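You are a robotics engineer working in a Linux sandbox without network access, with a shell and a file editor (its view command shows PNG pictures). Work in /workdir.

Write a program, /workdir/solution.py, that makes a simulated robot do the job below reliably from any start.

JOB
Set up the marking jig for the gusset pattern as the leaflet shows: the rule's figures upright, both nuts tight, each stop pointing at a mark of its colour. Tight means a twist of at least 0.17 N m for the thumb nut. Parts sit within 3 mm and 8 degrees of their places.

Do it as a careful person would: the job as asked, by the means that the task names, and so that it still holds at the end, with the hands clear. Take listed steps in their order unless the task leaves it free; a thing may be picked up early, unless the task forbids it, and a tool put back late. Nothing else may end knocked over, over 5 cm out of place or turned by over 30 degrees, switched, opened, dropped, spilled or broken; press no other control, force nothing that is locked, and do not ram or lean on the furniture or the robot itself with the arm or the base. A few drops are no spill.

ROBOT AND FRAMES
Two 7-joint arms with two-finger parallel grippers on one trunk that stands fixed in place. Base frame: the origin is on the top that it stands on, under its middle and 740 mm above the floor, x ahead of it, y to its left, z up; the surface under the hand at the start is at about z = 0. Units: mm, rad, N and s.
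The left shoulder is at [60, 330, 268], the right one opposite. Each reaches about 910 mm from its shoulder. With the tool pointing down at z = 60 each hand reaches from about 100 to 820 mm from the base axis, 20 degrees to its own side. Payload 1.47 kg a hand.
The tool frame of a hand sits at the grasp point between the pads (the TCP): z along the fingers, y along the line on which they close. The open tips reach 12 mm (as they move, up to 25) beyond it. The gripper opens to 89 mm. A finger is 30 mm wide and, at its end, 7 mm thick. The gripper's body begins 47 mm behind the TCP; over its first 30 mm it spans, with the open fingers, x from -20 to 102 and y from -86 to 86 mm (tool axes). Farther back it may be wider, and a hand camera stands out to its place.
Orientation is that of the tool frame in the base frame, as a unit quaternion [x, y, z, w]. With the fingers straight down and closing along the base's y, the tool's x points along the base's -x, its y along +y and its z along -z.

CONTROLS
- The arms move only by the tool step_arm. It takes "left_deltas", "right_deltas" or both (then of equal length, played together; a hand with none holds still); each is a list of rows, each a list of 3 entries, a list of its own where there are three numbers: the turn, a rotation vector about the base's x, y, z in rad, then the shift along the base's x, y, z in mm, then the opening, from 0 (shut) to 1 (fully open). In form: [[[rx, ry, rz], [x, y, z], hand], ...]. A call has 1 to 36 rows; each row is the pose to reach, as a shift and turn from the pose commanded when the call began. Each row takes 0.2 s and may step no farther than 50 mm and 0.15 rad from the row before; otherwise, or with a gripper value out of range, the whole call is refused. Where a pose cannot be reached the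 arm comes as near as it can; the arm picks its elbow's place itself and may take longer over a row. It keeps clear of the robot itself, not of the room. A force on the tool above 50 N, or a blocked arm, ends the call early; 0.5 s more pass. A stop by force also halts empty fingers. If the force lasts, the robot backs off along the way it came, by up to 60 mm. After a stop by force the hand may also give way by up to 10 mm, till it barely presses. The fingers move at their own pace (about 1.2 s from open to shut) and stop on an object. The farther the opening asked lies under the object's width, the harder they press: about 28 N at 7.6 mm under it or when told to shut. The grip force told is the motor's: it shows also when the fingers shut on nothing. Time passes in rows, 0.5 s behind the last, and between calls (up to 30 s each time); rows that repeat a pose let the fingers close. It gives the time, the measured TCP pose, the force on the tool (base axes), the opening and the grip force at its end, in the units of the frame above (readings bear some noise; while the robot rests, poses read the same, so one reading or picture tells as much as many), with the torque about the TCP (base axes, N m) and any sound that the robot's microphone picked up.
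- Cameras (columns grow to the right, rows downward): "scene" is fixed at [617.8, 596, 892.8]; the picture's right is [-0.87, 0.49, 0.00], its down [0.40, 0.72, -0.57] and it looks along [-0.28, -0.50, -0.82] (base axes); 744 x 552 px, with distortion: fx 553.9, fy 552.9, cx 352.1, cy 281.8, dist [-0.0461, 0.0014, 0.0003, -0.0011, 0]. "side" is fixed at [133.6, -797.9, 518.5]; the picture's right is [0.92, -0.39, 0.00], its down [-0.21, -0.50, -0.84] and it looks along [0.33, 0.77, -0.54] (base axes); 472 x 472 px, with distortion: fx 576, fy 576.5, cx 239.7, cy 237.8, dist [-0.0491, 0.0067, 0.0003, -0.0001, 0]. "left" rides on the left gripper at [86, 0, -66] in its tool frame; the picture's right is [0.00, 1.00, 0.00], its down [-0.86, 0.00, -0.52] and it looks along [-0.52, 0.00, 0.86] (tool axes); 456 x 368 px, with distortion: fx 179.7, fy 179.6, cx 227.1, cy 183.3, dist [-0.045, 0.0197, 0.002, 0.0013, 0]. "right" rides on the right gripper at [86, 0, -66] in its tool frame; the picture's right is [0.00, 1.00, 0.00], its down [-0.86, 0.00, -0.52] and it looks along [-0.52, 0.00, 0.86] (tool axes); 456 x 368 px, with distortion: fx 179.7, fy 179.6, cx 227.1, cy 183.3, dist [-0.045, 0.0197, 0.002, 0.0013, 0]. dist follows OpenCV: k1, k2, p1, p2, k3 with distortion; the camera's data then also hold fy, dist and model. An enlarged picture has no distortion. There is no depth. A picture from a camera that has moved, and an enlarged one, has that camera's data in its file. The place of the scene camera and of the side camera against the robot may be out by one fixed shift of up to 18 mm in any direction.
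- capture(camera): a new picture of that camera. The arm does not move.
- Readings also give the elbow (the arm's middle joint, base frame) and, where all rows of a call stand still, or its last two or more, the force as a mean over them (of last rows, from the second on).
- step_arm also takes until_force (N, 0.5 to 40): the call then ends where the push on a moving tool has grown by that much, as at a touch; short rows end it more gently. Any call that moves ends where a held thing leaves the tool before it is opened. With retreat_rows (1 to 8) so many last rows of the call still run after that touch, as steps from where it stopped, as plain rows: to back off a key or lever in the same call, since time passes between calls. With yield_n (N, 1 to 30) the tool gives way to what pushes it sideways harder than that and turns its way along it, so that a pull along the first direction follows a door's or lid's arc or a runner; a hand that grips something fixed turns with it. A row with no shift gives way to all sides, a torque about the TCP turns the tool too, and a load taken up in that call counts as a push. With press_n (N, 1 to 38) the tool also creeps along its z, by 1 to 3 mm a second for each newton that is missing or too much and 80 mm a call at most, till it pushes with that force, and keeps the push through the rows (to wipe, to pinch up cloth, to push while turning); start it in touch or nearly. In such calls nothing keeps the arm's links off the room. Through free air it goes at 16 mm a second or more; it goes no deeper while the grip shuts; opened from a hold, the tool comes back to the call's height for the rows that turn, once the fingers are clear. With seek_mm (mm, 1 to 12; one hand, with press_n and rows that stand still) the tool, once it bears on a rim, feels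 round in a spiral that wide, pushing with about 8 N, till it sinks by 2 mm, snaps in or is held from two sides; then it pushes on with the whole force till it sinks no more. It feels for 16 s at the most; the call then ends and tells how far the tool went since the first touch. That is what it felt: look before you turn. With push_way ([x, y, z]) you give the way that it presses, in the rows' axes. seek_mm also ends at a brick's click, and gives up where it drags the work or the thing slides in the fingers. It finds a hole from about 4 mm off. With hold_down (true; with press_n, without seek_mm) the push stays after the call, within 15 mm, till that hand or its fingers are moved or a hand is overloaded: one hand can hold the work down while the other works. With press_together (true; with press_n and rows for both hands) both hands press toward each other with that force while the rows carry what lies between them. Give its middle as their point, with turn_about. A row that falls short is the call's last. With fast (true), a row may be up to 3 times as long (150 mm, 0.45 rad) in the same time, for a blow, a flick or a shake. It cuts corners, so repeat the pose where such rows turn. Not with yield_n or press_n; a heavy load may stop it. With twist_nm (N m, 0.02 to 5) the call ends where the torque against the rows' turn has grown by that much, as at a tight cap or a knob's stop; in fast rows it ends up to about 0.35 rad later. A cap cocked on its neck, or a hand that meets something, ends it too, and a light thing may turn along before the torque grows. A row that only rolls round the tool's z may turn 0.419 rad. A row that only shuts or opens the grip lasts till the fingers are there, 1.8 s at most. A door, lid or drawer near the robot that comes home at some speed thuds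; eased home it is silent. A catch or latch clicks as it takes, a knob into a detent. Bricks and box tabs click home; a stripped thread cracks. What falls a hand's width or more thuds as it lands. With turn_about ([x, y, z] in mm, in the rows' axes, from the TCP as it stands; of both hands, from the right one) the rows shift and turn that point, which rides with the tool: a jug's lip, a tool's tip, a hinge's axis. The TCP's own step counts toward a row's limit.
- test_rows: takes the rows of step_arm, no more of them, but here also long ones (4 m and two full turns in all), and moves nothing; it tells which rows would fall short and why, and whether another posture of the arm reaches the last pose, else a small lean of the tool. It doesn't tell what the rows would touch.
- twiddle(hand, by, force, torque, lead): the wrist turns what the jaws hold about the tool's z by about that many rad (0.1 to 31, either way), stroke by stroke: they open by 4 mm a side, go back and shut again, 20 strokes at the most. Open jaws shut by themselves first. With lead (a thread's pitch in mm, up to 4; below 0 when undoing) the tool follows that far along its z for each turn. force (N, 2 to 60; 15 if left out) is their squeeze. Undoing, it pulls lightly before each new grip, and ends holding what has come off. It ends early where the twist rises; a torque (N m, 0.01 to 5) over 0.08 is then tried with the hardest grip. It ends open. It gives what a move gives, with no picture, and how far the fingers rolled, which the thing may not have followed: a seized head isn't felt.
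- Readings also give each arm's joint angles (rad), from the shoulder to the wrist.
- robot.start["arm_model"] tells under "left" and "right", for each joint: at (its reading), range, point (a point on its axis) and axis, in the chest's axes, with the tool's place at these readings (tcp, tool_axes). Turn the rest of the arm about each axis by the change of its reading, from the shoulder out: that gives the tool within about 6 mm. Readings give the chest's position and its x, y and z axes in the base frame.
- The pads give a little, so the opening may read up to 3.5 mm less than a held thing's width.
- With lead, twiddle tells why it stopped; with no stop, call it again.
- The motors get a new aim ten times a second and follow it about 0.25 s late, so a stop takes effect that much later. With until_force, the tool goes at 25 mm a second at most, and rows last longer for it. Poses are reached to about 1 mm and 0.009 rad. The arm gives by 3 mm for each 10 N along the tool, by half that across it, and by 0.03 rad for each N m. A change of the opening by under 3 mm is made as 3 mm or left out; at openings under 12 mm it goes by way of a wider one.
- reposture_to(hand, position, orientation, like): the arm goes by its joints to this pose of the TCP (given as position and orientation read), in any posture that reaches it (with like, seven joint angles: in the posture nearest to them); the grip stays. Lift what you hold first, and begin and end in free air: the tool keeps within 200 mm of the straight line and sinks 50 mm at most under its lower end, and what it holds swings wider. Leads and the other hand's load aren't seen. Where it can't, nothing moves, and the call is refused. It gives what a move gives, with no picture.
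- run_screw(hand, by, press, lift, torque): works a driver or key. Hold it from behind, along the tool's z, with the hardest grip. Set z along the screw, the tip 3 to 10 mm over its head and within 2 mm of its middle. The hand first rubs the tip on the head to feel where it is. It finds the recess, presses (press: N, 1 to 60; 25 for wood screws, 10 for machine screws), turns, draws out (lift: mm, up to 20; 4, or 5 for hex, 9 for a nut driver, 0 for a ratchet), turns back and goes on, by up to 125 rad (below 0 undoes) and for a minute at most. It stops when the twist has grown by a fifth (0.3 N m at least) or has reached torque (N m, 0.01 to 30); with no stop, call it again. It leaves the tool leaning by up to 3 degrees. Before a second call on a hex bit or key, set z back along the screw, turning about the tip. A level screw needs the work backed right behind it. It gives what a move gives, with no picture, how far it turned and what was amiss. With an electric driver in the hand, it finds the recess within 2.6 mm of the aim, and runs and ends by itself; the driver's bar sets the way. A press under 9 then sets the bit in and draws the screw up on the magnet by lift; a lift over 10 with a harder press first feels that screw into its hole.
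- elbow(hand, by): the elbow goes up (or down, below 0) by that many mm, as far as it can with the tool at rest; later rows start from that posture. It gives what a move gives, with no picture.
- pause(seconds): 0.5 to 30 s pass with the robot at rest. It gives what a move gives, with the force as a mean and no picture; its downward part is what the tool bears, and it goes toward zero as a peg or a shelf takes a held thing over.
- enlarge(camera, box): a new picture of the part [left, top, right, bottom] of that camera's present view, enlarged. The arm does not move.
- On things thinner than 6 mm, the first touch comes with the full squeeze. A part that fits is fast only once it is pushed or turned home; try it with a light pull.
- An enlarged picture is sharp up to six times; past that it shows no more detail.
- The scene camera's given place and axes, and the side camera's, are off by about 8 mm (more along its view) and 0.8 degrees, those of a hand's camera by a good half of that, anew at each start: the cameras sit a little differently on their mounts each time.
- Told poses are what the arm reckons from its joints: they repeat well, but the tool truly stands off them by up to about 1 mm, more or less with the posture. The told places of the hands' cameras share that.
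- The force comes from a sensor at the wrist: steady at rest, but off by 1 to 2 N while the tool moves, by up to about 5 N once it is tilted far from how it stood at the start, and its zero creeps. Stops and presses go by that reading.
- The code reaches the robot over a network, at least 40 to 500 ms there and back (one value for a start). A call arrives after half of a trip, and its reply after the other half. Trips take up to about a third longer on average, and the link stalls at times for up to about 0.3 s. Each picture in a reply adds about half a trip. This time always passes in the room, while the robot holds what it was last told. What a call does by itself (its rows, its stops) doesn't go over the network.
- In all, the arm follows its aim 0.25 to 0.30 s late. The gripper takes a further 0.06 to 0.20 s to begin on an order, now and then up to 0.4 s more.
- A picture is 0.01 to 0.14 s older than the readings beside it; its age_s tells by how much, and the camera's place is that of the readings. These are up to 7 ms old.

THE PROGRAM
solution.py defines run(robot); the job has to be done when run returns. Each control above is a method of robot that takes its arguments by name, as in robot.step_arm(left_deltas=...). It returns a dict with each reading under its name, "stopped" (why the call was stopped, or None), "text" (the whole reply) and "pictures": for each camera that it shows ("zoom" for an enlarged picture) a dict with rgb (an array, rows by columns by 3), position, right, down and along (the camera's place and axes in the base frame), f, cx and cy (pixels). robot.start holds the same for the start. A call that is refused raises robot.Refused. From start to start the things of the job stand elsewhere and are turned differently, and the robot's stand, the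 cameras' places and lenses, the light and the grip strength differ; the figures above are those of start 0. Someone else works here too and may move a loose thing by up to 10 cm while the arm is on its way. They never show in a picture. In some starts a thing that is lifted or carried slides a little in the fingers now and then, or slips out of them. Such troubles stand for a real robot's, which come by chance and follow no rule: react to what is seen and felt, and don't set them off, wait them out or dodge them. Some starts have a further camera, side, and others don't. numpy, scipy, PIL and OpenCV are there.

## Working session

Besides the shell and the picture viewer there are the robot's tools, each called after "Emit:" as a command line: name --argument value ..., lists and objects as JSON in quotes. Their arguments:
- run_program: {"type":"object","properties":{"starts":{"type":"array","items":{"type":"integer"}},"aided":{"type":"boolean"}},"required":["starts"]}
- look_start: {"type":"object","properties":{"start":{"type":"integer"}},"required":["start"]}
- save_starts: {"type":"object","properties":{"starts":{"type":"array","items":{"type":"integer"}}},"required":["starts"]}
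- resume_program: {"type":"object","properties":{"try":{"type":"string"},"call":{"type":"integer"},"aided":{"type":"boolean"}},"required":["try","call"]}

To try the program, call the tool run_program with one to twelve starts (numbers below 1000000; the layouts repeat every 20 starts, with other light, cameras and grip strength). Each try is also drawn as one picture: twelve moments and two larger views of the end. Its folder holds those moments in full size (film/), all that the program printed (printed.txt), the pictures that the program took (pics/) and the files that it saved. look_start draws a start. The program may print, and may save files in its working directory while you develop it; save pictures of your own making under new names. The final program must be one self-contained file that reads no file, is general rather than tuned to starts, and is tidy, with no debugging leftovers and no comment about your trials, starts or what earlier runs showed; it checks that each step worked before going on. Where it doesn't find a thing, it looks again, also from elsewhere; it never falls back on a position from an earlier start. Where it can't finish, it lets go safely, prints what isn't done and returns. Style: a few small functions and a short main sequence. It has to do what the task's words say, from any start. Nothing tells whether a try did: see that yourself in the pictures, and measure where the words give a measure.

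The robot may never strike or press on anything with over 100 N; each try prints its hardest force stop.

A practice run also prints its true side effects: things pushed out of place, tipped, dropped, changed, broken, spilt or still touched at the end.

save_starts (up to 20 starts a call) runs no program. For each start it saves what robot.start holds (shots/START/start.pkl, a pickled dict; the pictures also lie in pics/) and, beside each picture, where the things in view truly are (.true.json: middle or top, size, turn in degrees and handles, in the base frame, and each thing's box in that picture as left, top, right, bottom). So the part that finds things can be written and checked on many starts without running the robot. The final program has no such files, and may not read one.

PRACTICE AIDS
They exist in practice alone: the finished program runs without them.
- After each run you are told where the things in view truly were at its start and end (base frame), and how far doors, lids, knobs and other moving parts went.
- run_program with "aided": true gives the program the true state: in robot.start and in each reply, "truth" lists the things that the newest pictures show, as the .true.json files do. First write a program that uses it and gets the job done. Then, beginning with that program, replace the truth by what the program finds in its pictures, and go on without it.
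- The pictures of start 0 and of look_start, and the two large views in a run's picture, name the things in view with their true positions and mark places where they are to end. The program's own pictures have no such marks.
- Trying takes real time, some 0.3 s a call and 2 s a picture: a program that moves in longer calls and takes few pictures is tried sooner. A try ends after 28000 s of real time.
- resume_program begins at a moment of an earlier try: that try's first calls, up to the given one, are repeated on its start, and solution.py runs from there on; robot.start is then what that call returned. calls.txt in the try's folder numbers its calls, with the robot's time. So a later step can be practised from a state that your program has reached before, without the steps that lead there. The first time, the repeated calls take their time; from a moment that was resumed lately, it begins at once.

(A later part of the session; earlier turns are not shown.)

View /workdir/runs/026_start47/film.png

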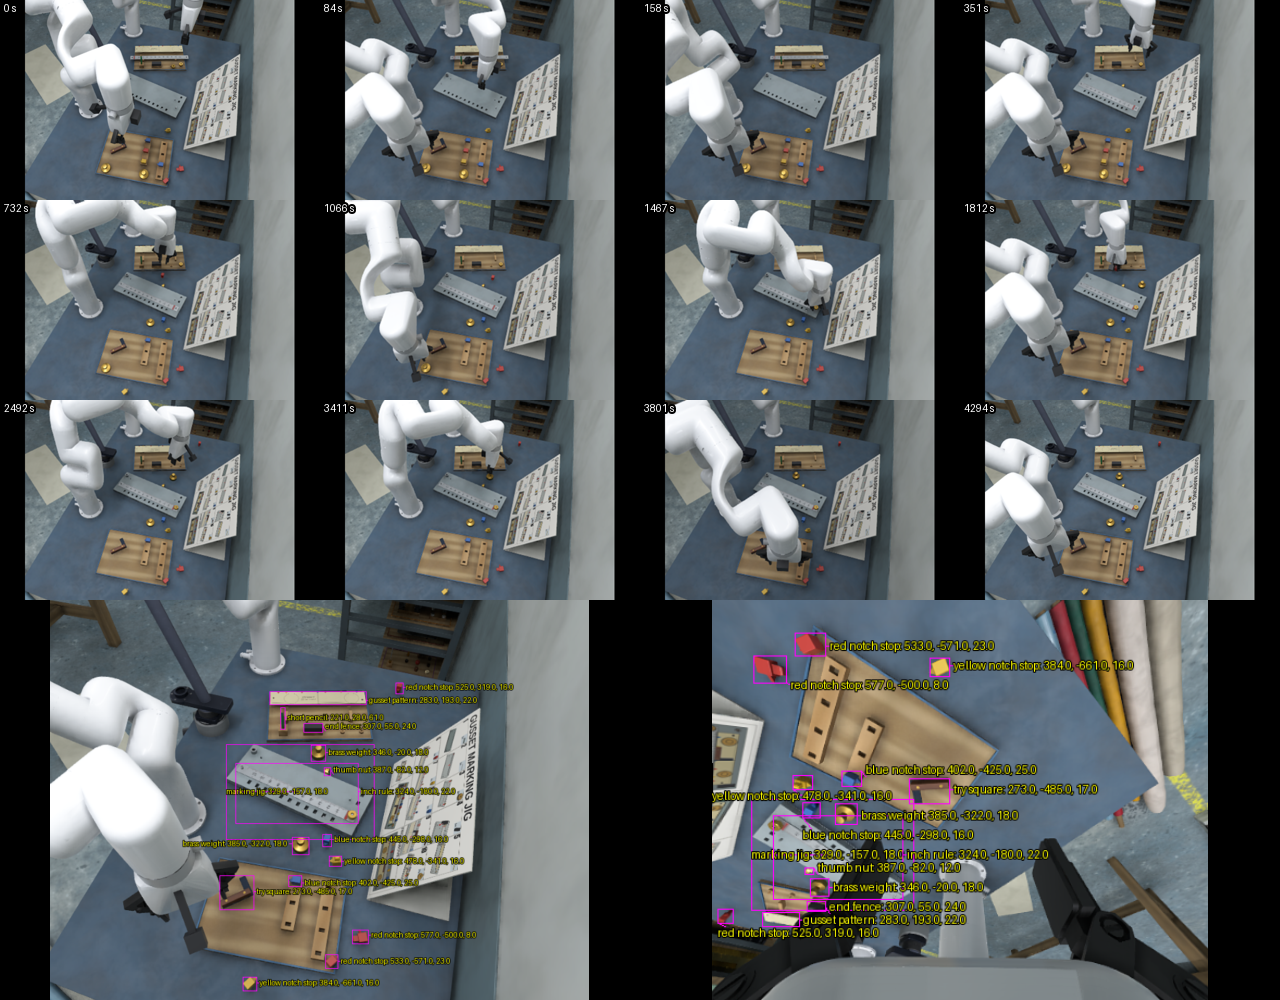

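```bash
cd /workdir; grep -E "locate" runs/026_start47/dev.txt | head -24 | cut -c1-200; for n in 42 51 43; do echo == $n; grep -E "TROUBLE|LEG|PLACED|PLAY" runs/026_start$n/dev.txt | sed -E 's/ +/ /g; s/\[ /[/g' | cut -c1-200 | grep -E "stop|TROUBLE|PLAY" ; done
```

```text
[  86    126]    locate rule at [306. 118.  22.] m0.84 [307.1 118.7  20.8] yaw18.1 up0.0 1.2s | err [ 0.1 -0.3 -0.7] tyaw 18.0 ttilt 0
[  86    126]    locate pattern at [282. 192.  22.] m0.85 [282.1 192.7  21.2] yaw18.1 up0.0 1.5s | err [-0.9 -0.3  0.2] tyaw 18.0 ttilt 0
[  86    126]    locate pencil at [220.  27.  61.] m0.81 [221.3  27.7   5.9] yaw0.8 up0.0 2.0s | err [ 0.3  0.7 -1.1] tyaw -72.0 ttilt 0
[  86    126]    locate fence at [304.  48.  20.] m0.90 [306.8  55.8  21. ] yaw108.0 up0.0 1.6s | err [-0.2  0.8 -0.1] tyaw -72.0 ttilt 0
[  86    126]    locate weight at [407.  78.  20.] m0.23 [407.5  85.2  20.8] yaw-104.3 up99.5 3.2s | no truth near
[  86    126]    locate yellow stop at [407.  78.  20.] m0.55 [410.1  78.5   9.5] yaw-145.9 up21.9 10.7s | no truth near
[  86    126]    locate nut at [407.  78.  20.] m0.90 [404.9  77.6   8. ] yaw103.4 up11.7 0.9s | err [-0.8  0.9 -0.2] tyaw 122.0 ttilt 11
[ 134    186]    locate try square at [ 283. -501.   20.] m0.81 [ 272.7 -485.1    7.7] yaw-136.8 up0.0 9.2s | err [-0.4  0.   0. ] tyaw -137.0 ttilt 0
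[ 134    186]    locate weight at [ 434. -578.   20.] m0.86 [ 432.3 -572.5    6.9] yaw-31.4 up0.0 5.4s | err [-0.7  0.5  0. ] tyaw -50.0 ttilt 0
[ 134    186]    locate weight at [ 263. -600.   20.] m0.80 [ 265.5 -597.     6.3] yaw-5.7 up0.0 6.4s | err [-0.5  0.  -0.5] tyaw -25.0 ttilt 0
[ 134    186]    locate yellow stop at [ 263. -600.   20.] m0.32 [ 262.1 -585.5   16.9] yaw82.8 up90.0 2.6s | no truth near
[ 134    186]    locate nut at [ 263. -600.   20.] m0.41 [ 271.8 -592.1   30.7] yaw-139.5 up60.8 2.0s | no truth near
[ 134    186]    locate yellow stop at [ 415. -535.   20.] m0.92 [ 417.8 -523.9   21. ] yaw-84.0 up0.0 0.9s | err [-0.7 -0.3 -0.1] tyaw -83.0 ttilt 0
[ 134    186]    locate yellow stop at [ 481. -339.   20.] m0.86 [ 482.  -339.1   20.6] yaw112.9 up180.0 1.2s | err [-0.2  0.1  0.7] tyaw 113.0 ttilt 180
[ 134    186]    locate nut at [ 444. -554.   20.] m0.89 [ 435.9 -568.5   15.7] yaw73.1 up158.7 3.3s | no truth near
[ 134    186]    locate red stop at [ 579. -497.   20.] m0.86 [ 574.6 -506.1    8.2] yaw139.4 up90.0 1.2s | err [-0.8 -0.4  0.2] tyaw -165.0 ttilt 90
[ 134    186]    locate red stop at [ 408. -482.   20.] m0.86 [ 412.1 -474.3   21.3] yaw-84.0 up0.0 1.0s | err [-0.4  0.2  0.2] tyaw -83.0 ttilt 0
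[ 134    186]    locate red stop at [ 531. -583.   20.] m0.86 [ 530.5 -575.2   18.8] yaw148.2 up0.0 1.3s | err [-0.1  0.7 -0.3] tyaw 147.0 ttilt 0
[ 134    186]    locate blue stop at [ 491. -523.   20.] m0.90 [ 493.3 -515.3   20.9] yaw-84.0 up0.0 1.5s | err [-0.2  0.2 -0.2] tyaw -83.0 ttilt 0
[ 134    186]    locate blue stop at [ 404. -424.   20.] m0.90 [ 406.4 -424.7   21.2] yaw-83.9 up0.0 1.0s | err [-0.1 -0.2  0.1] tyaw -83.0 ttilt 0
[ 201    351]    locate nut at [431.   5.  32.] m0.00 [402.9  31.8  45.9] yaw134.5 up75.7 2.9s | no truth near
[ 231    403]    locate nut at [385. -83.  20.] m0.68 [379.5 -81.9  12.9] yaw41.7 up90.0 8.3s | err [-0.6 -0.6  0.9] tyaw 86.0 ttilt 90
[ 450    929]    locate pattern at [283. 193.  22.] m0.82 [281.9 193.1  21. ] yaw18.1 up0.0 2.0s | err [-1.1  0.1  0. ] tyaw 18.0 ttilt 0
[ 450    929]    locate pencil at [221.  27.  61.] m0.85 [221.5  28.    5.8] yaw-1.0 up0.0 0.6s | err [ 0.5  0.  -1.2] tyaw -72.0 ttilt 0
== 42
[162 241] TROUBLE in take the nut did not come up
[504 1036] LEG red stop left from [330.8 -211.3 19.3] yaw-74.3 up0.0 w15.6/27 gc0.4 lean0>0 str 0.0 0.0 tight 0.3 0.0 SEAT [425. 46.6 20.2] yaw154.7 up0.1 2.4s
[525 1072] PLACED red stop off 0.4
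[527 1072] LEG red stop left from [542.4 -150.5 12.2] yaw104.3 up0.0 w19.5/30 gc0.4 lean0>0 str 0.0 0.0 tight 0.3 0.0 SEAT [356.4 79.7 19.7] yaw154.7 up0.1 1.1s
[548 1102] PLACED red stop off 0.5
[556 1115] LEG red stop right from [442. -315.3 19.6] yaw53.5 up0.0 w15.6/27 gc0.4 lean0>0 str 0.1 0.1 tight 0.3 0.0 SEAT [287. 111.7 19.4] yaw154.6 up0.2 0.5s
[581 1149] PLACED red stop off 0.7
[583 1149] LEG yellow stop right from [382.4 -257.8 21.3] yaw-81.1 up0.0 w19.5/30 gc0.4 lean0>0 str 0.1 0.0 tight 0.3 0.0 SEAT [401.9 58.2 20.4] yaw154.7 up0.1 1.5s
[609 1184] PLACED yellow stop off 0.3
[611 1184] LEG yellow stop right from [434.7 -85. 20.3] yaw-147.6 up180.0 w15.6/27 gc0.3 lean0>0 str 0.0 0.0 tight 0.3 0.0 REST [260.1 -17.7 19.8] yaw-120.0 up180.0 23.2s
[637 1237] LEG yellow stop right from [261.4 -18.4 19.6] yaw-120.0 up179.8 w15.6/27 gc0.3 lean0>0 str 0.0 0.0 tight 0.3 0.0 REST [360.1 -17.7 19.8] yaw-120.0 up180.0 26.5s
[660 1292] LEG yellow stop right from [361.4 -18.2 19.7] yaw-119.7 up179.7 w15.6/27 gc0.3 lean0>0 str 0.0 0.0 tight 0.3 0.0 REST [260.1 2.3 19.8] yaw-120.0 up180.0 32.9s
[685 1350] LEG yellow stop right from [261.3 1.5 19.7] yaw-119.9 up179.8 w15.6/27 gc0.3 lean0>0 str 0.0 0.0 tight 0.3 0.0 REST [360.1 -17.7 19.8] yaw-120.0 up180.0 28.8s
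[708 1406] LEG yellow stop right from [360.7 -18.4 19.8] yaw-120.0 up179.8 w15.6/27 gc0.3 lean0>0 str 0.0 0.0 tight 0.3 0.0 REST [260.1 2.3 19.8] yaw-120.0 up180.0 30.3s
[734 1466] LEG yellow stop right from [261.2 2.4 19.8] yaw-120.1 up179.9 w15.6/27 gc0.3 lean0>0 str 0.0 0.0 tight 0.3 0.0 REST [360.1 -17.7 19.8] yaw-120.0 up180.0 30.0s
[759 1525] LEG yellow stop right from [360.9 -17.8 19.8] yaw-119.8 up179.8 w15.6/27 gc0.3 lean0>0 str 0.0 0.0 tight 0.3 0.0 REST [260.1 2.3 19.8] yaw-120.0 up180.0 29.0s
[786 1616] LEG yellow stop left from [260.8 2.5 19.8] yaw-120.1 up179.9 w15.6/27 gc1.6 lean30>60 str 0.1 0.9 tight 2.2 0.4 REST [382. -43.4 9.8] yaw-30.0 up90.0 24.7s
[807 1650] TROUBLE in put_in_place the yellow stop could not be fitted
[872 1724] LEG yellow stop left from [381.4 -43.4 10.5] yaw-30.3 up90.0 w15.6/27 gc1.2 lean40>50 str 0.3 0.0 tight 0.3 0.4 REST [260.1 2.3 12. ] yaw60.0 up0.0 3.6s
[904 1780] LEG yellow stop right from [260.5 1.8 12. ] yaw60.0 up0.1 w15.6/27 gc0.4 lean0>0 str 0.1 0.1 tight 0.3 0.0 SEAT [242.6 133.2 20.1] yaw154.7 up0.1 0.6s
[925 1812] PLACED yellow stop off 0.2
[927 1812] LEG blue stop right from [367.1 -159. 21.6] yaw-81.0 up0.0 w19.5/30 gc0.4 lean0>0 str 0.0 0.0 tight 0.3 0.1 SEAT [309.8 101.1 20.4] yaw154.7 up0.1 1.5s
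[951 1848] PLACED blue stop off 1.0
[953 1848] LEG blue stop right from [457.5 -246.1 21.6] yaw-81.4 up0.0 w19.5/30 gc0.4 lean0>0 str 0.0 0.0 tight 0.3 0.0 SEAT [195.4 155.7 19.9] yaw154.7 up0.1 0.5s
[979 1884] PLACED blue stop off 0.5
== 51
[581 1361] LEG red stop right from [422.3 -370.3 18.6] yaw92.1 up0.0 w19.5/30 gc0.4 lean0>0 str 0.1 0.1 tight 0.3 0.0 SEAT [136.3 44.7 19.3] yaw41.2 up0.2 2.2s
[592 1384] PLAY failed right [154.4 17.4] q[0.79 -0.11 0.17 2.59 0.03 0.66 -0.09]
[592 1384] TROUBLE in go the right hand was stopped on its way
[645 1457] LEG red stop right from [339.9 -90.2 12.1] yaw68.1 up0.0 w15.6/27 gc0.6 lean0>0 str 0.2 0.0 tight 0.3 0.2 SEAT [136.3 44.7 19.3] yaw41.2 up0.2 2.1s
[666 1491] PLACED red stop off 1.2
[668 1491] LEG red stop right from [333.5 -271.3 18.6] yaw-87.7 up0.0 w15.6/27 gc0.4 lean0>0 str 0.7 0.0 tight 0.3 0.0 SEAT [193.5 95.1 19.8] yaw41.4 up0.1 0.9s
[688 1525] PLACED red stop off 1.1
[690 1525] LEG red stop right from [525.9 -245.4 18.9] yaw-93.4 up180.0 w15.6/27 gc0.3 lean0>0 str 0.0 0.0 tight 0.3 0.0 REST [360.1 -57.7 19.8] yaw-120.0 up180.0 20.1s
[711 1576] LEG red stop right from [361.4 -58.3 19.6] yaw-120.1 up179.9 w15.6/27 gc0.3 lean0>0 str 0.0 0.0 tight 0.3 0.0 REST [440.1 -57.7 19.8] yaw-120.0 up180.0 30.1s
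[732 1634] LEG red stop right from [441.2 -58.3 19.6] yaw-120.0 up179.9 w15.6/27 gc0.3 lean0>0 str 0.0 0.0 tight 0.3 0.0 REST [320.1 -77.7 19.8] yaw-120.0 up180.0 23.4s
[753 1685] LEG red stop right from [320.4 -78.1 19.8] yaw-119.9 up179.9 w15.6/27 gc0.3 lean0>0 str 0.0 0.0 tight 0.3 0.0 REST [400.1 2.3 19.8] yaw-120.0 up180.0 26.8s
[774 1740] LEG red stop right from [400.8 1.1 19.7] yaw-120.0 up179.9 w15.6/27 gc0.3 lean0>0 str 0.0 0.0 tight 0.3 0.0 REST [380.1 -97.7 19.8] yaw-120.0 up180.0 26.1s
[797 1795] LEG red stop right from [381.2 -98.7 19.6] yaw-120.0 up179.9 w15.6/27 gc0.3 lean0>0 str 0.0 0.0 tight 0.3 0.0 REST [300.1 -77.7 19.8] yaw-120.0 up180.0 25.0s
[822 1849] LEG red stop right from [301.3 -79.3 19.6] yaw-120.0 up179.9 w15.6/27 gc0.3 lean0>0 str 0.0 0.0 tight 0.3 0.0 REST [380.1 -17.7 19.8] yaw-120.0 up180.0 20.3s
[849 1928] LEG red stop left from [380.2 -18.2 19.8] yaw-120.0 up179.9 w15.6/27 gc1.6 lean30>60 str 0.1 0.7 tight 2.3 0.2 REST [360.6 -102. 9.8] yaw-60.0 up90.0 19.8s
[873 1965] TROUBLE in put_in_place the red stop could not be fitted
[944 2052] LEG red stop left from [359.9 -103. 9.3] yaw-59.6 up90.0 w15.6/27 gc1.2 lean40>50 str 0.0 0.3 tight 0.3 0.0 REST [446.3 -56.1 12. ] yaw-30.0 up0.0 3.2s
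[971 2106] LEG red stop right from [446.1 -57.5 11.9] yaw-29.8 up0.1 w15.6/27 gc0.4 lean0>0 str 0.1 0.1 tight 0.3 0.0 SEAT [252.5 144.3 19.2] yaw41.2 up0.0 0.6s
[1002 2150] PLACED red stop off 1.1
[1004 2150] LEG yellow stop right from [379.7 -306.1 20.6] yaw-95.1 up0.0 w19.5/30 gc0.4 lean0>0 str 0.3 0.0 tight 0.3 0.0 SEAT [155.2 61.5 19.2] yaw41.1 up0.1 1.1s
[1025 2187] PLACED yellow stop off 0.8
[1027 2187] LEG yellow stop right from [541.2 -168.5 7.2] yaw-72.7 up90.0 w19.5/30 gc1.9 lean50>40 str 0.4 0.0 tight 0.3 0.0 REST [364. -55.5 12. ] yaw0.0 up0.0 5.0s
[1053 2230] LEG yellow stop right from [364.7 -56. 11.6] yaw-0.2 up0.2 w15.6/27 gc0.4 lean0>0 str 0.0 0.0 tight 0.3 0.0 SEAT [288.3 179.7 20. ] yaw41.3 up0.1 0.6s
[1076 2264] PLACED yellow stop off 1.3
[1078 2264] LEG blue stop right from [414.5 -205.9 18.8] yaw178.7 up0.0 w19.5/30 gc0.6 lean10>10 str 0.0 0.4 tight 0.3 0.0 SEAT [232. 128.3 19.3] yaw41.1 up0.2 1.6s
[1099 2302] PLACED blue stop off 0.5
[1101 2302] LEG blue stop right from [415. -312.4 14.6] yaw56.1 up90.0 w28.5/40 gc2.1 lean0>0 str 0.0 0.0 tight 1.0 0.6 REST [362. -54.4 7.8] yaw60.0 up90.0 17.5s
[1128 2372] LEG blue stop left from [362.2 -54.3 7.8] yaw-133.7 up90.2 w19.5/30 gc1.9 lean50>40 str 0.8 0.1 tight 0.3 0.0 REST [400.1 22.3 12. ] yaw60.0 up0.0 6.0s
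[1160 2422] LEG blue stop right from [400.3 22.2 12.2] yaw60.0 up0.4 w19.5/30 gc0.4 lean0>0 str 0.1 0.1 tight 0.3 0.0 SEAT [327.9 213.3 19.4] yaw41.2 up0.1 0.7s
[1180 2453] PLACED blue stop off 0.8
== 43
[497 1018] LEG red stop right from [337.5 -56.4 19. ] yaw179.2 up0.0 w15.6/27 gc0.4 lean0>0 str 0.4 0.1 tight 0.3 0.0 SEAT [233.3 305. 20. ] yaw2.6 up0.1 2.0s
[525 1063] PLACED red stop off 0.6
[527 1063] LEG red stop right from [524.6 -205.7 8.1] yaw-55.9 up90.0 w31.8/43 gc1.0 lean0>0 str 0.0 0.0 tight 0.3 0.0 REST [280.1 84.5 7.8] yaw0.0 up90.0 21.4s
[548 1115] LEG red stop right from [281.3 85.6 7.7] yaw-58.7 up89.8 w19.5/30 gc1.9 lean50>40 str 0.0 0.3 tight 0.3 0.0 REST [366.3 83.9 12. ] yaw-30.0 up0.0 21.3s
[571 1170] LEG red stop right from [366.5 83.9 12. ] yaw-29.6 up0.6 w15.6/27 gc0.4 lean1>0 str 0.0 0.1 tight 0.3 0.0 SEAT [310.4 307. 20.2] yaw2.6 up0.0 0.8s
[599 1206] PLACED red stop off 0.5
[601 1206] LEG red stop right from [427.8 -30.7 15.2] yaw86.4 up90.0 w28.5/34 gc2.7 lean0>0 str 0.0 0.0 tight 2.1 0.6 REST [282. 85.6 7.8] yaw60.0 up90.0 46.9s
[608 1248] TROUBLE in take the fingers don't get around the red stop
[631 1310] LEG red stop left from [427.8 -30.6 15.8] yaw45.2 up90.0 w28.5/34 gc2.7 lean0>0 str 0.1 0.3 tight 2.3 0.6 REST [282.9 74.1 7.8] yaw-150.0 up90.0 52.7s
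[638 1324] TROUBLE in take the fingers don't get around the red stop
[661 1352] LEG yellow stop right from [430.1 8.1 19.1] yaw-162.1 up0.0 w15.6/27 gc0.5 lean0>0 str 0.0 0.0 tight 0.3 0.0 REST [320.1 102.3 12. ] yaw60.0 up0.0 66.6s
[693 1457] LEG red stop left from [427.8 -30.5 15.6] yaw-113.0 up90.0 w28.5/40 gc2.1 lean0>0 str 0.3 0.3 tight 0.3 0.6 REST [238.1 61.1 7.8] yaw120.0 up90.0 35.6s
[720 1512] LEG red stop right from [238.4 61.1 7.7] yaw149.6 up89.6 w19.5/30 gc1.6 lean40>50 str 0.3 0.4 tight 1.7 0.0 REST [401.7 96.1 12. ] yaw150.0 up0.0 10.3s
[749 1558] LEG red stop left from [399.8 97.5 11.9] yaw149.6 up0.4 w15.6/27 gc0.4 lean0>0 str 0.1 0.3 tight 0.3 0.0 SEAT [386.6 310.3 20.4] yaw2.5 up0.2 0.7s
[770 1591] PLACED red stop off 0.7
[778 1605] LEG yellow stop right from [320.4 101.3 12.1] yaw59.8 up0.1 w19.5/30 gc0.5 lean0>0 str 0.1 0.1 tight 0.3 0.0 SEAT [258.3 305.7 19.8] yaw2.5 up0.1 1.6s
[805 1640] PLACED yellow stop off 0.6
[813 1652] LEG yellow stop left from [406.9 -108.7 21.3] yaw-79.7 up0.0 w15.6/27 gc0.4 lean0>0 str 0.1 0.1 tight 0.3 0.0 SEAT [437.5 312.8 20.5] yaw2.5 up0.2 0.6s
[837 1687] PLACED yellow stop off 0.4
[839 1687] LEG blue stop left from [351.2 -11.3 14.8] yaw169.8 up90.0 w19.5/30 gc1.9 lean50>40 str 0.8 0.0 tight 0.3 0.0 REST [284. 84.5 12. ] yaw0.0 up0.0 5.9s
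[866 1738] LEG blue stop right from [283.8 83.6 12.3] yaw0.1 up0.3 w19.5/30 gc0.7 lean10>10 str 0.1 0.1 tight 0.3 0.0 SEAT [359.7 310.2 19.9] yaw2.6 up0.1 0.9s
[886 1768] PLACED blue stop off 0.5
[888 1768] LEG blue stop right from [558.9 -76.4 8.1] yaw-124.4 up90.0 w31.8/43 gc1.1 lean0>0 str 0.0 0.0 tight 0.3 0.0 REST [280.1 84.5 7.8] yaw0.0 up90.0 3.6s
[909 1803] LEG blue stop right from [281.1 84.6 7.9] yaw-75.8 up89.9 w19.5/30 gc1.9 lean50>40 str 0.0 0.3 tight 0.3 0.0 REST [386.3 103.9 12. ] yaw-30.0 up0.0 7.3s
[936 1854] LEG blue stop left from [387.6 103.2 12. ] yaw-29.7 up0.2 w15.6/27 gc0.4 lean0>0 str 0.1 0.1 tight 0.3 0.0 SEAT [488.1 315.1 20.2] yaw2.4 up0.1 0.6s
[956 1885] PLACED blue stop off 0.6
```

```bash
cd /workdir; cat src/d_search.py; cat /tmp/hd.py /tmp/r1.py
```

```text
# ---------------------------------------------------------------- finding things by their colours

CELL = 2.0
PLAN = np.dstack(np.meshgrid(np.arange(84, 760, CELL), np.arange(-860, 860, CELL), 20.0, indexing="ij"))
SURE = 0.62


def grey_of(views):
    """What the jig's grey looks like to this camera, told from the bench top, the bluest large surface."""
    bench = PLAN[40:220:3, 200:660:3].reshape(-1, 3)
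    seen = np.vstack([sample(v.smooth, v.project(bench)[None])[0][v.holds(v.project(bench))] for v in views])
    blueness = seen[:, 2] / (seen[:, 0] + 1)
    return np.median(seen[blueness > np.percentile(blueness, 70)], 0) / TABLE_GREY


def covered_by(view, things):
    mask = view.silhouette(hand_shape(round(view.opening), wrist=False).solids[:6], view.tool)
    for thing in things:
        mask |= view.silhouette(thing.shape.solids, thing.pose)
    return mask


def plan_of(views, masked=()):
    """The colour names on the bench from above, each place taken from the view that sees it most steeply."""
    shades, best = np.full(PLAN.shape[:2], len(NAMES)), np.full(PLAN.shape[:2], np.inf)
    for view in views:
        blind = cv2.dilate(covered_by(view, masked), np.ones((5, 5), 'u1'))
        pixels = view.project(PLAN)
        slant = norm(PLAN[..., :2] - view.eye[:2], axis=2) / view.eye[2]
        better = view.holds(pixels) & (slant < best)
        column, row = pixels[better].round().astype(int).T
        better[better] = clear = blind[row, column] == 0
        shades[better], best[better] = view.shades[row[clear], column[clear]], slant[better]
    return np.append(NAMES, "")[shades]


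def find_table(plan):
    """Which cells of the plan lie on the bench top, which is 1.2 m wide."""
    share = np.convolve((plan == "table").mean(0), np.ones(round(1200 / CELL)), "same")
    return abs(PLAN[..., 1] - PLAN[0, share.argmax(), 1]) < 585


def find_rectangle(share, half_x, half_y):
    """The flat pose of the rectangle that covers most of the share and has least of it just outside."""
    share = cv2.resize(share.astype('f4'), None, fx=0.5, fy=0.5, interpolation=cv2.INTER_AREA)
    middle = round((np.hypot(half_x, half_y) + 20) / (2 * CELL))
    found = []
    for yaw in np.radians(np.arange(0, 180, 2.5)):
        inner, outer = np.zeros((2, 2 * middle + 1, 2 * middle + 1), 'f4')
        for mask, margin in ((inner, 0), (outer, 14)):
            corners = apply(flat(0, 0, 0, yaw), rectangle(0, 0, 0, half_x + margin, half_y + margin))
            fill(mask, corners[:, 1::-1] / (2 * CELL) + middle)
        score = cv2.filter2D(share, -1, inner / inner.sum() - 0.6 * (outer - inner) / (outer - inner).sum(),
                             borderType=cv2.BORDER_CONSTANT)
        found.append((score.max(), *PLAN[::2, ::2].reshape(-1, 3)[score.argmax(), :2], yaw))
    _, x, y, yaw = max(found)
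    return flat(x + CELL / 2, y + CELL / 2, 0, yaw)


def find_leaflet(views):
    """The pose at which the foot of the leaflet's face is pale and the bench before and beside it is not."""
    maps = [cv2.blur(view.coloured("pale"), (3, 3)) - 0.5 for view in views]

    def paleness(poses, inset):
        front = [(inset, y, 5 + max(inset, 0) * 1.7) for y in np.linspace(-200, 200, 12)]
        points = np.array(front + [(x, y, 5 + x * 1.7) for x in (4, 8, 12, 16) for y in (inset - 210, 210 - inset)])
        pixels = [view.project(points @ poses[:, :3, :3].swapaxes(1, 2) + poses[:, None, :3, 3]) for view in views]
        seen = np.array([view.holds(p) for view, p in zip(views, pixels)])
        return ((np.array(list(map(sample, maps, pixels))) * seen).sum(0) / np.maximum(seen.sum(0), 1)).mean(1)

    def best(around, xs, ys, yaws, insets):
        poses = np.array([around @ flat(x, y, 0, np.radians(yaw)) for x, y, yaw in itertools.product(xs, ys, yaws)])
        return poses[sum(paleness(poses, inset) - paleness(poses, -inset) for inset in insets).argmax()]
    rough = best(np.eye(4), range(420, 700, 7), range(-400, 400, 8), range(-6, 7, 2), (7,))
    return best(rough, range(-8, 9, 2), range(-10, 11, 2), np.arange(-2, 2.1, 0.5), (2, 5))


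def find_blobs(share, radius, count):
    """The middles of up to so many patches on the plan, the thickest first."""
    share = cv2.morphologyEx(share.astype('u1'), cv2.MORPH_CLOSE, cv2.getStructuringElement(cv2.MORPH_ELLIPSE, (5, 5)))
    depth = cv2.distanceTransform(share, cv2.DIST_L2, 5) * CELL
    places = []
    while len(places) < count and depth.max() > 3.5:
        near = norm(PLAN - PLAN.reshape(-1, 3)[depth.argmax()], axis=2) < max(radius, depth.max() + 14)
        places.append(np.average(PLAN[near], 0, depth[near] ** 2))
        depth[near] = 0
    return places


def match(kind, T, views, others=()):
    """How well the pictures bear out a pose, from 0 to 1: by the edges, and by the colour on each side of them."""
    inside, outside = [[0.0]], [[0.0]]
    for view in views:
        points, _, pixels, normals = outline(kind.shape, T, view, others)
        if len(points):
            step = normals * max(2, 1.3 * view.f / norm(apply(T, points).mean(0) - view.eye))
            probes = np.vstack([pixels + step, pixels - step])[None]
            within = sample(view.silhouette(kind.shape.solids, T), probes)[0] > 0
            alike = covered_by(view, [o for o in others if (o.kind.colours[0] if o.kind else "pale") == kind.colours[0]])
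            own, trim = (sample(view.coloured(*names), probes)[0] for names in (kind.colours[:1], kind.colours[1:]))
            inside.append((own + 0.7 * trim)[within])
            outside.append((own * (sample(alike, probes)[0] == 0))[~within])
    colour = np.concatenate(inside).mean() * (1 - np.concatenate(outside).mean())
    return np.sqrt(colour * edge_match(kind.shape, T, views, others))


def evidence(kind, T, views, others):
    """What speaks for a pose: each edge that shows adds to it, each other one takes off; the rim needs the kind's colours."""
    total = 0
    for view in views:
        points, _, pixels, normals = outline(kind.shape, T, view, others)
        if len(points):
            scale = view.f / norm(apply(T, points).mean(0) - view.eye)
            step = normals * max(2, 0.7 * scale)
            probes = np.array([pixels + step, pixels - step])
            inner = sample(view.silhouette(kind.shape.solids, T), probes).min(0)
            own = np.maximum(inner, sample(view.coloured(*kind.colours), probes).max(0))
            total += (own * nearest_edges(view, pixels, normals, max(1.5, 0.6 * scale))[1] - 0.2).sum()
    return total


def better_twin(kind, T, views, others, margin):
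    """A pose that looks much like this one but is borne out better by more than the margin; else None."""
    rivals = [T @ twin for twin in kind.twins if apply(T @ twin, kind.shape.corners)[:, 2].min() > -4]
    scores = [evidence(kind, T, views, others) + margin] + [evidence(kind, R, views, others) for R in rivals]
    return [None, *rivals][np.argmax(scores)]


def marks_seen(colours, points, views):
    """For each point, the share of the views that show one of the colours there."""
    pixels = [view.project(points) for view in views]
    seen = sum(sample(view.coloured(*colours), p[None])[0] * view.holds(p) for view, p in zip(views, pixels))
    return seen / np.maximum(sum(view.holds(p) for view, p in zip(views, pixels)), 1)


def standing_on(up):
    """The shortest turn that brings this direction to the vertical."""
    return pose(turn=Rotation.align_vectors([Z], [up])[0].as_rotvec())


def bearing(kind, T):
    """The part's axes as far as its likeness lets them be told."""
    x = T[:3, 0]
    return np.r_[T[:3, 2], x if kind.likeness == 1 else np.outer(x, x).ravel() * 0.7 * (kind.likeness == 2)]


@functools.cache
def attitudes(kind):
    """Rotations that cover all distinct ways in which the kind can lie."""
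    ups = [unit(np.array(u)) for u in itertools.product((-1, 0, 1), repeat=3) if any(u)]
    ups += [unit(np.array(u)) for s in itertools.product((-1, 1), (-0.41, 0.41)) for u in itertools.permutations((*s, 0))]
    if kind.likeness > 2:
        ups = [(np.sin(a), 0, np.cos(a)) for a in np.radians(np.arange(0, 181, 15))]
    found = {}
    for up, yaw in itertools.product(ups, np.radians(np.arange(0, 360, 15))):
        R = flat(0, 0, 0, yaw) @ standing_on(up)
        found.setdefault(tuple((bearing(kind, R).round(3) + 0.0).ravel()), R)
    return list(found.values())


def guesses(kind, place, views, others, count=100):
    """The poses near the place whose silhouettes best cover what else has the kind's colour."""
    shape = kind.shape
    cell = min(shape.radius / 15, 2.2)
    half, wander = int(shape.radius / cell) + 2, max(20, 0.8 * shape.radius)
    across, heights = np.arange(-wander, wander, 1.7 * cell), np.arange(4, 30 + wander, 1.7 * cell)
    centres = np.array(list(itertools.product(place[0] + across, place[1] + across, heights)))
    sides = []
    for view in views:
        ray = unit(place - view.eye)
        axes = frame(place, unit(np.cross(ray, X)), ray)[:3, :2].T
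        spots = ((centres - place) @ axes.T / cell).round().astype(int)
        span = abs(spots).max()
        steps = cell * np.arange(-span - half, span + half + 1)
        pixels = view.project(place + np.dstack(np.meshgrid(steps, steps)) @ axes)
        signed = view.coloured(*kind.colours[:1]) + view.coloured(*kind.colours) - 1
        signed[covered_by(view, [o for o in others if o.kind]) > 0] = -0.2
        sides.append((axes, sample(signed, pixels) * view.holds(pixels), (spots + span) @ (1, 2 * span + 1)))
    scored = []
    for R in attitudes(kind):
        total = np.where(centres[:, 2] + ((shape.corners - shape.centre) @ R[2, :3]).min() < -2, -np.inf, 0)
        for axes, signed, spots in sides:
            mask = np.zeros((2 * half + 1, 2 * half + 1), 'f4')
            for solid in shape.solids:
                fill(mask, (solid.corners - shape.centre) @ R[:3, :3].T @ axes.T / cell + half)
            total = total + cv2.matchTemplate(signed, mask, cv2.TM_CCORR).ravel()[spots]
        scored.append((total.max(), pose(centres[total.argmax()]) @ R @ pose(-shape.centre)))
    best = []
    for _, T in sorted(scored, key=first, reverse=True):
        if len(best) < count and all(norm(bearing(kind, T) - bearing(kind, B)) > 0.3 for B in best):
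            best.append(T)
    return best


def best_fit(kind, starts, views, others, spread=(3, 3, 3, 12, 12, 12), axes=np.eye(4), least=6):
    """The match and the pose of the best fit from these starts; a good one ends the trying after the least number."""
    best = 0, starts[0]
    for rank, T in enumerate(starts):
        T = fit(kind.shape, T, views, spread, others, (3,) * (rank % 2), (2.5, 1.5, 1, 1, 0.7), axes)
        merit = match(kind, T, views, others) * (apply(T, kind.shape.corners)[:, 2].min() > -4)
        if kind.marks and len(views) > 2:
            merit *= 0.7 + min(0.3, 0.7 * marks_seen(kind.colours[1:], apply(T, kind.marks), views).mean())
        best = max(best, (merit, T), key=first)
        if (best[0] > 0.82 and rank + 1 >= least) or (best[0] < 0.5 and rank >= 30):
            break
    return best


def refit(kind, T, views, others, spread, axes=np.eye(4)):
    """The match and the pose of a part that is expected within about the spread of this pose."""
    steps = [np.zeros(6)] * 2 + [sign * step for step in np.diag(spread) if norm(step) > 1.9 for sign in (1, -1)]
    return best_fit(kind, [nudged(kind.shape, T, step, axes) for step in steps], views, others, spread, axes, least=2)


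def locate(kind, place, views, others, hint=None):
    """The match and the pose of what looks most like a part of this kind near the place."""
    if kind in (RULE, PATTERN):
        starts = [flat(*hint[:2, 3], z, yaw_of(hint) + turn) @ flat(x, 0) for z in (21, 4) for x in (0, -14, 14)
                  for turn in (0, np.pi)]
        starts = [fit(kind.shape, T, views, (8, 8, 6, 3, 3, 3), others, (16, 8), (3,)) for T in starts]
        best = best_fit(kind, starts, views, others, (2, 2, 2, 2, 1, 1), hint, least=2)
    else:
        best = best_fit(kind, [hint] * (hint is not None) + guesses(kind, place, views, others), views, others)
        for _ in range(2):
            if 0.4 < best[0] < 0.85:
                best = max(best, refit(kind, best[1], views, others, (3, 3, 3, 9, 9, 9)), key=first)
        twin = better_twin(kind, best[1], views, others, 0)
        if twin is not None:
            best = refit(kind, twin, views, others, (1, 1, 1, 3, 3, 3))
    merit, T = best
    up = T[:3, :3] @ unit(T[2, :3] * (abs(T[2, :3]) > 0.14))
    level = nudged(kind.shape, T, np.r_[0, 0, 0, np.degrees(np.cross(up, Z))])
    levelled = refit(kind, level, views, others, (1.5, 1.5, 1.5, 0.1, 0.1, 1.5))
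    return levelled if levelled[0] > merit - 0.025 else best


import sys,time
args=sys.argv[1:]; sys.argv=['x']
exec(open('/tmp/v.py').read().split("if __name__=='__main__':\n    ims")[0])
def about(c,turn): return pose(c)@pose(turn=turn)@pose(-np.array(c,float))
q=np.pi/2
import json
def over(run,n,count=8):
    L=log(run,n); s0=L[0][1]; vs=[m for e in L if e[0]=='locate' for m in e[4]]
    class R: start=s0; Refused=Exception
    arms=[Arm(R,'left'),Arm(R,'right')]; out=[]
    for arm in arms:
        m=max(vs,key=lambda m:m['tool'][1,3]*arm.outward); arm.mount,arm.grey=m['mount'],m['grey']
    for k,f in list(files(run,n).items())[:count]:
        j=json.load(open(f[:-4]+'.json')); j['rgb']=np.array(Image.open(f).convert('RGB'))
        arm=arms[int(j['position'][1]<0)]
        out.append(View(j,shifted(told_camera(j)@inv(MOUNT),-arm.camera_offset),arm.mount,88.8,arm.grey))
    return out
exec(open('/tmp/ds.py').read())
KK={k.name:k for k in KINDS}
class Mock:
    class Refused(Exception): pass
    def __init__(s,n): s.start=pickle.load(open(f'/workdir/shots/{n}/start.pkl','rb'))
def bench_at(run,n,call):
    LOG=pickle.load(open(f'/workdir/runs/{run}_start{n}/log.pkl','rb'))
    st=[e for e in LOG if e[0]=='state' and e[1]<=call][-1]
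    b=Bench(Mock(n%20 if not os.path.exists(f'/workdir/shots/{n}') else n)); s=st[2]; b.top=st[3]
    s=s[(run_ if "run_" in dir() else run)>"025":]; b.jig=Thing(JIG,s[2][1]); b.set_leaflet(s[3][1]); b.trays=[Thing(LEFT_TRAY,s[4][1]),Thing(RIGHT_TRAY,s[5][1])]
    b.parts=[Thing(KK[k].shape,T,KK[k],pl) for k,T,pl in s[6:]]
    return b,LOG
if __name__=='__main__':
    b,LOG=bench_at('015',0,717)
    v=[e for e in LOG if e[0]=='refit'][-1][4][-1]
    arm=b.arms[0]; arm.pose=v['tool']; print(arm.pose.round(2))
    arm.reply=dict(arm.reply); arm.reply['left_joint angles']=[1.9,.5,-.9,2.1,.6,.6,.3]
    goal=pointing_down(290,600,280,np.radians(230))
    tw=arm.chain.twist_to(arm.reading('joint angles'),goal); print(tw)
    space=Space(b.things()); hand=hand_shape(90)
    for T in [arm.pose,goal]+rows_between(lifted(arm.pose,100),goal,48,tw):
        print(T[:3,3].round(),round(space.clearance(hand,T,30),1),round(space.clearance(WRIST,arm.wrist(T),30),1),round((arm.distance_to(apply(T,(0,0,-250)))-200)/4,1))
```

```bash
cd /workdir; sed -n 95,205p src/a_geom.py; cat /tmp/p1.py | head -60
```

```text
                if j > i and normals[0] @ normals[1] < 0.9999:
                    self.edges.append((*self.corners[np.delete(hull.simplices[i], k)], *normals))
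        self.faces = distinct(self.planes[:, :3])
        self.runs = distinct(unit(np.array([b - a for a, b, *_ in self.edges])))
        self.centre = (self.corners.min(0) + self.corners.max(0)) / 2
        self.radius = norm(self.corners - self.centre, axis=1).max()

    def distance(self, points):
        """Negative inside; outside it is never more than the true distance."""
        return (points @ self.planes[:, :3].T + self.planes[:, 3]).max(1)

    def hides(self, eye, points):
        at_eye = self.planes[:, :3] @ eye + self.planes[:, 3] + 0.2
        at_end = points @ self.planes[:, :3].T + self.planes[:, 3] + 0.2
        cross = at_eye / (at_eye - at_end + 1e-12)
        enter = np.where(at_eye > 0, np.where(at_end < 0, cross, 2), 0).max(1)
        leave = np.where((at_eye <= 0) & (at_end > 0), cross, 1).min(1)
        return enter < leave


def box(xs, ys, zs):
    return Solid(list(itertools.product(xs, ys, zs)))


def circle(x, y, z, radius, n=24):
    a = np.arange(n) * 2 * np.pi / n
    return np.c_[x + radius * np.cos(a), y + radius * np.sin(a), np.full(n, z)]


def rectangle(x, y, z, half_x, half_y):
    return np.array([[x + i * half_x, y + j * half_y, z] for i, j in ((-1, -1), (1, -1), (1, 1), (-1, 1))])


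def turned(profile, x=0, y=0, n=24):
    """A round solid from (radius, height) pairs."""
    return Solid(np.vstack([circle(x, y, z, r, n) for r, z in profile]))


def along(a, b, spacing):
    n = max(1, round(norm(b - a) / spacing))
    return a + np.outer((np.arange(n) + 0.5) / n, b - a)


class Shape:
    """Solids, and closed outlines drawn on them, sampled along their edges."""

    def __init__(self, solids, outlines=(), spacing=1.5, downward=()):
        self.solids = solids
        self.corners = np.vstack([s.corners for s in solids])
        self.centre = (self.corners.min(0) + self.corners.max(0)) / 2
        self.radius = norm(self.corners - self.centre, axis=1).max()
        edges = [e for s in solids for e in s.edges]
        for loops, normal in ((outlines, Z), (downward, -Z)):
            edges += [(a, b, normal, normal) for loop in loops for a, b in zip(loop, np.roll(loop, -1, 0))]
        samples = np.array([[p, unit(b - a), n0, n1] for a, b, n0, n1 in edges
                            for p in along(a, b, max(spacing, norm(b - a) / 40))])
        self.points, self.tangents, self.normals = samples[:, 0], samples[:, 1], samples[:, 2:]
        bend = (samples[:, 2] * samples[:, 3]).sum(1)
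        self.sharp = (bend < 0.85) | (bend > 0.9999)

    def distance(self, points):
        return np.min([s.distance(points) for s in self.solids], 0)

    def hides(self, eye, points):
        hidden = np.zeros(len(points), bool)
        rays = unit(points - eye)
        for s in self.solids:
            near = np.flatnonzero(norm(np.cross(rays, s.centre - eye), axis=1) < s.radius)
            if len(near):
                hidden[near] |= s.hides(eye, points[near])
        return hidden

    def visible(self, eye):
        """Indices of the edge samples that show from the eye, and which of them are silhouette."""
        facing = np.einsum('nkj,nj->nk', self.normals, unit(eye - self.points)) > 0.02
        rim = facing[:, 0] != facing[:, 1]
        seen = np.flatnonzero(rim | (facing.all(1) & self.sharp))
        seen = seen[~self.hides(eye, self.points[seen])]
        return seen, rim[seen]


def separation(a, A, b, B):
    """The width of the widest slab between two solids at these poses; negative if they overlap."""
    T = inv(A) @ B
    across = np.cross(a.runs[:, None], b.runs @ T[:3, :3].T).reshape(-1, 3)
    axes = np.vstack([a.faces, b.faces @ T[:3, :3].T, unit(across[norm(across, axis=1) > 0.05])])
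    one, other = a.corners @ axes.T, apply(T, b.corners) @ axes.T
    return np.maximum(one.min(0) - other.max(0), other.min(0) - one.max(0)).max()


class Space:
    """The room that some things take up."""

    def __init__(self, things):
        self.bodies = [(solid, thing.pose) for thing in things for solid in thing.shape.solids]
        corners = [apply(T, solid.corners) for solid, T in self.bodies]
        self.low, self.high = np.array([c.min(0) for c in corners]), np.array([c.max(0) for c in corners])

    def clearance(self, shape, T, enough, hopeless=-np.inf):
        """How far the shape keeps off the things; exact only between hopeless and enough."""
        least = enough
        for solid in shape.solids:
            corners = apply(T, solid.corners)
            gaps = np.maximum(self.low - corners.max(0), corners.min(0) - self.high).max(1)
            for k in np.flatnonzero(gaps < least):
                least = min(least, max(gaps[k], separation(solid, T, *self.bodies[k])))
                if least < hopeless:
                    return least
        return least


exec(open('/tmp/a3.py').read().split("if __name__")[0])
import sys
RES=pickle.load(open('/tmp/RES.pkl','rb'))
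KK={k.name:k for k in KINDS}
class Mock:
    class Refused(Exception): pass
    def __init__(s,n): s.start=pickle.load(open(f'/workdir/shots/{n}/start.pkl','rb'))
def mockplay(arm,poses,**o):
    arm.parked=False
    q=arm.chain.solve(poses[-1])
    if q is None: print('   !!',arm.side,poses[-1][:3,3].round()); q=arm.reading('joint angles')
    r=dict(arm.reply); r[arm.side+'_joint angles']=q; r[arm.side+'_width']=arm.asked; arm.reply=r; arm.pose=poses[-1]
    arm.rows=getattr(arm,'rows',0)+len(poses)
    return True
def mockre(arm,j):
    r=dict(arm.reply); r[arm.side+'_joint angles']=np.array(j); arm.reply=r
Arm.raise_elbow=lambda s:(mockre(s,s.chain.solve(s.pose)),setattr(s,"parked",False)); Arm.reposture=mockre; Arm.play=mockplay; Arm.can_play=lambda s,p:all(s.chain.solve(T) is not None for T in p[-3:])
def setup(n):
    L,th,J=calload(n); b=Bench(Mock(n))
    b.jig=Thing(JIG,J); b.trays=[Thing(LEFT_TRAY,TR[n,'left']),Thing(RIGHT_TRAY,TR[n,'right'])]; b.leaflet=Thing(LEAFLET,LF[n])
    b.top=find_table(plan_of(sel(L,'survey')))
    for r in RES:
        if r[0]==n: b.parts.append(Thing(KK[r[1]].shape,r[4],KK[r[1]]))
    for k,nm,z in((RULE,'inch rule',21),(PATTERN,'gusset',21)):
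        b.parts.append(Thing(k.shape,lifted(tpose(th,nm),z),k))
    return b
def sim(n):
    b=setup(n); print('== start',n,b.jig.pose[:2,3].round(),round(np.degrees(yaw_of(b.jig.pose))))
    jobs=[(RULE,flat(0,23,20)),(NUT,flat(-168,23,29)),(FENCE,flat(-165,-40,20)),(PATTERN,flat(0,-23,20))]
    jobs+=[(k,flat(25.4*(i-6),52,20)) for k,ii in zip(STOPS,((1,4,7),(2,9),(6,11))) for i in ii]
    jobs+=[(SQUARE,flat(38,-20.2,22)),(WEIGHT,flat(-85,-27,22)),(WEIGHT,flat(108,-27,22)),(PENCIL,flat(172,-45,6))]
    legs=0
    for kind,place in jobs:
        for it in range(6):
            t=time.time()
            try: leg=plan_move(b,kind,place)
            except Trouble as e: print('  XX',kind.name,e); break
            part=leg.take.part; g=leg.grasp; legs+=1
            print(f"  {part.kind.name:11s} {leg.arm.side[0]} up{np.degrees(np.arccos(part.pose[2,2].clip(-1,1))):4.0f} w{g.width:5.1f} gc{g.cost:.1f} lean{lean_of(leg.take.pose@g.pose):3.0f}>{lean_of(leg.give.pose@g.pose):3.0f} str {leg.take.strain(leg.arm):.1f} {leg.give.strain(leg.arm):.1f} tight {leg.take.tightness(g):.1f} {leg.give.tightness(g):.1f}",'SEAT' if leg.give.place is not None else f"rest {leg.give.pose[:3,3].round()} up{np.degrees(np.arccos(leg.give.pose[2,2].clip(-1,1))):.0f}",f"{time.time()-t:.1f}s")
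            arm=leg.arm; arm.asked=g.opening
            try:
                travel(b,arm,lookout(leg.take.pose@g.pose)); arm.play([leg.take.pose@g.pose,lifted(leg.take.pose@g.pose,RISE)])
                arm.part,arm.hold=part,inv(g.pose)
                travel(b,arm,lifted(leg.give.pose@g.pose,part.kind.entry+HOVER)); arm.play([leg.give.pose@g.pose,lookout(leg.give.pose@g.pose)])
            except Trouble as e: print('  XX',e)
            arm.part=None
            part.pose=leg.give.pose; part.moves+=1
            if leg.give.place is not None: part.place=place; break
    print('  legs',legs,'rows',[a.rows for a in b.arms])
if __name__=='__main__':
    for n in map(int,sys.argv[1:]): sim(n)
```

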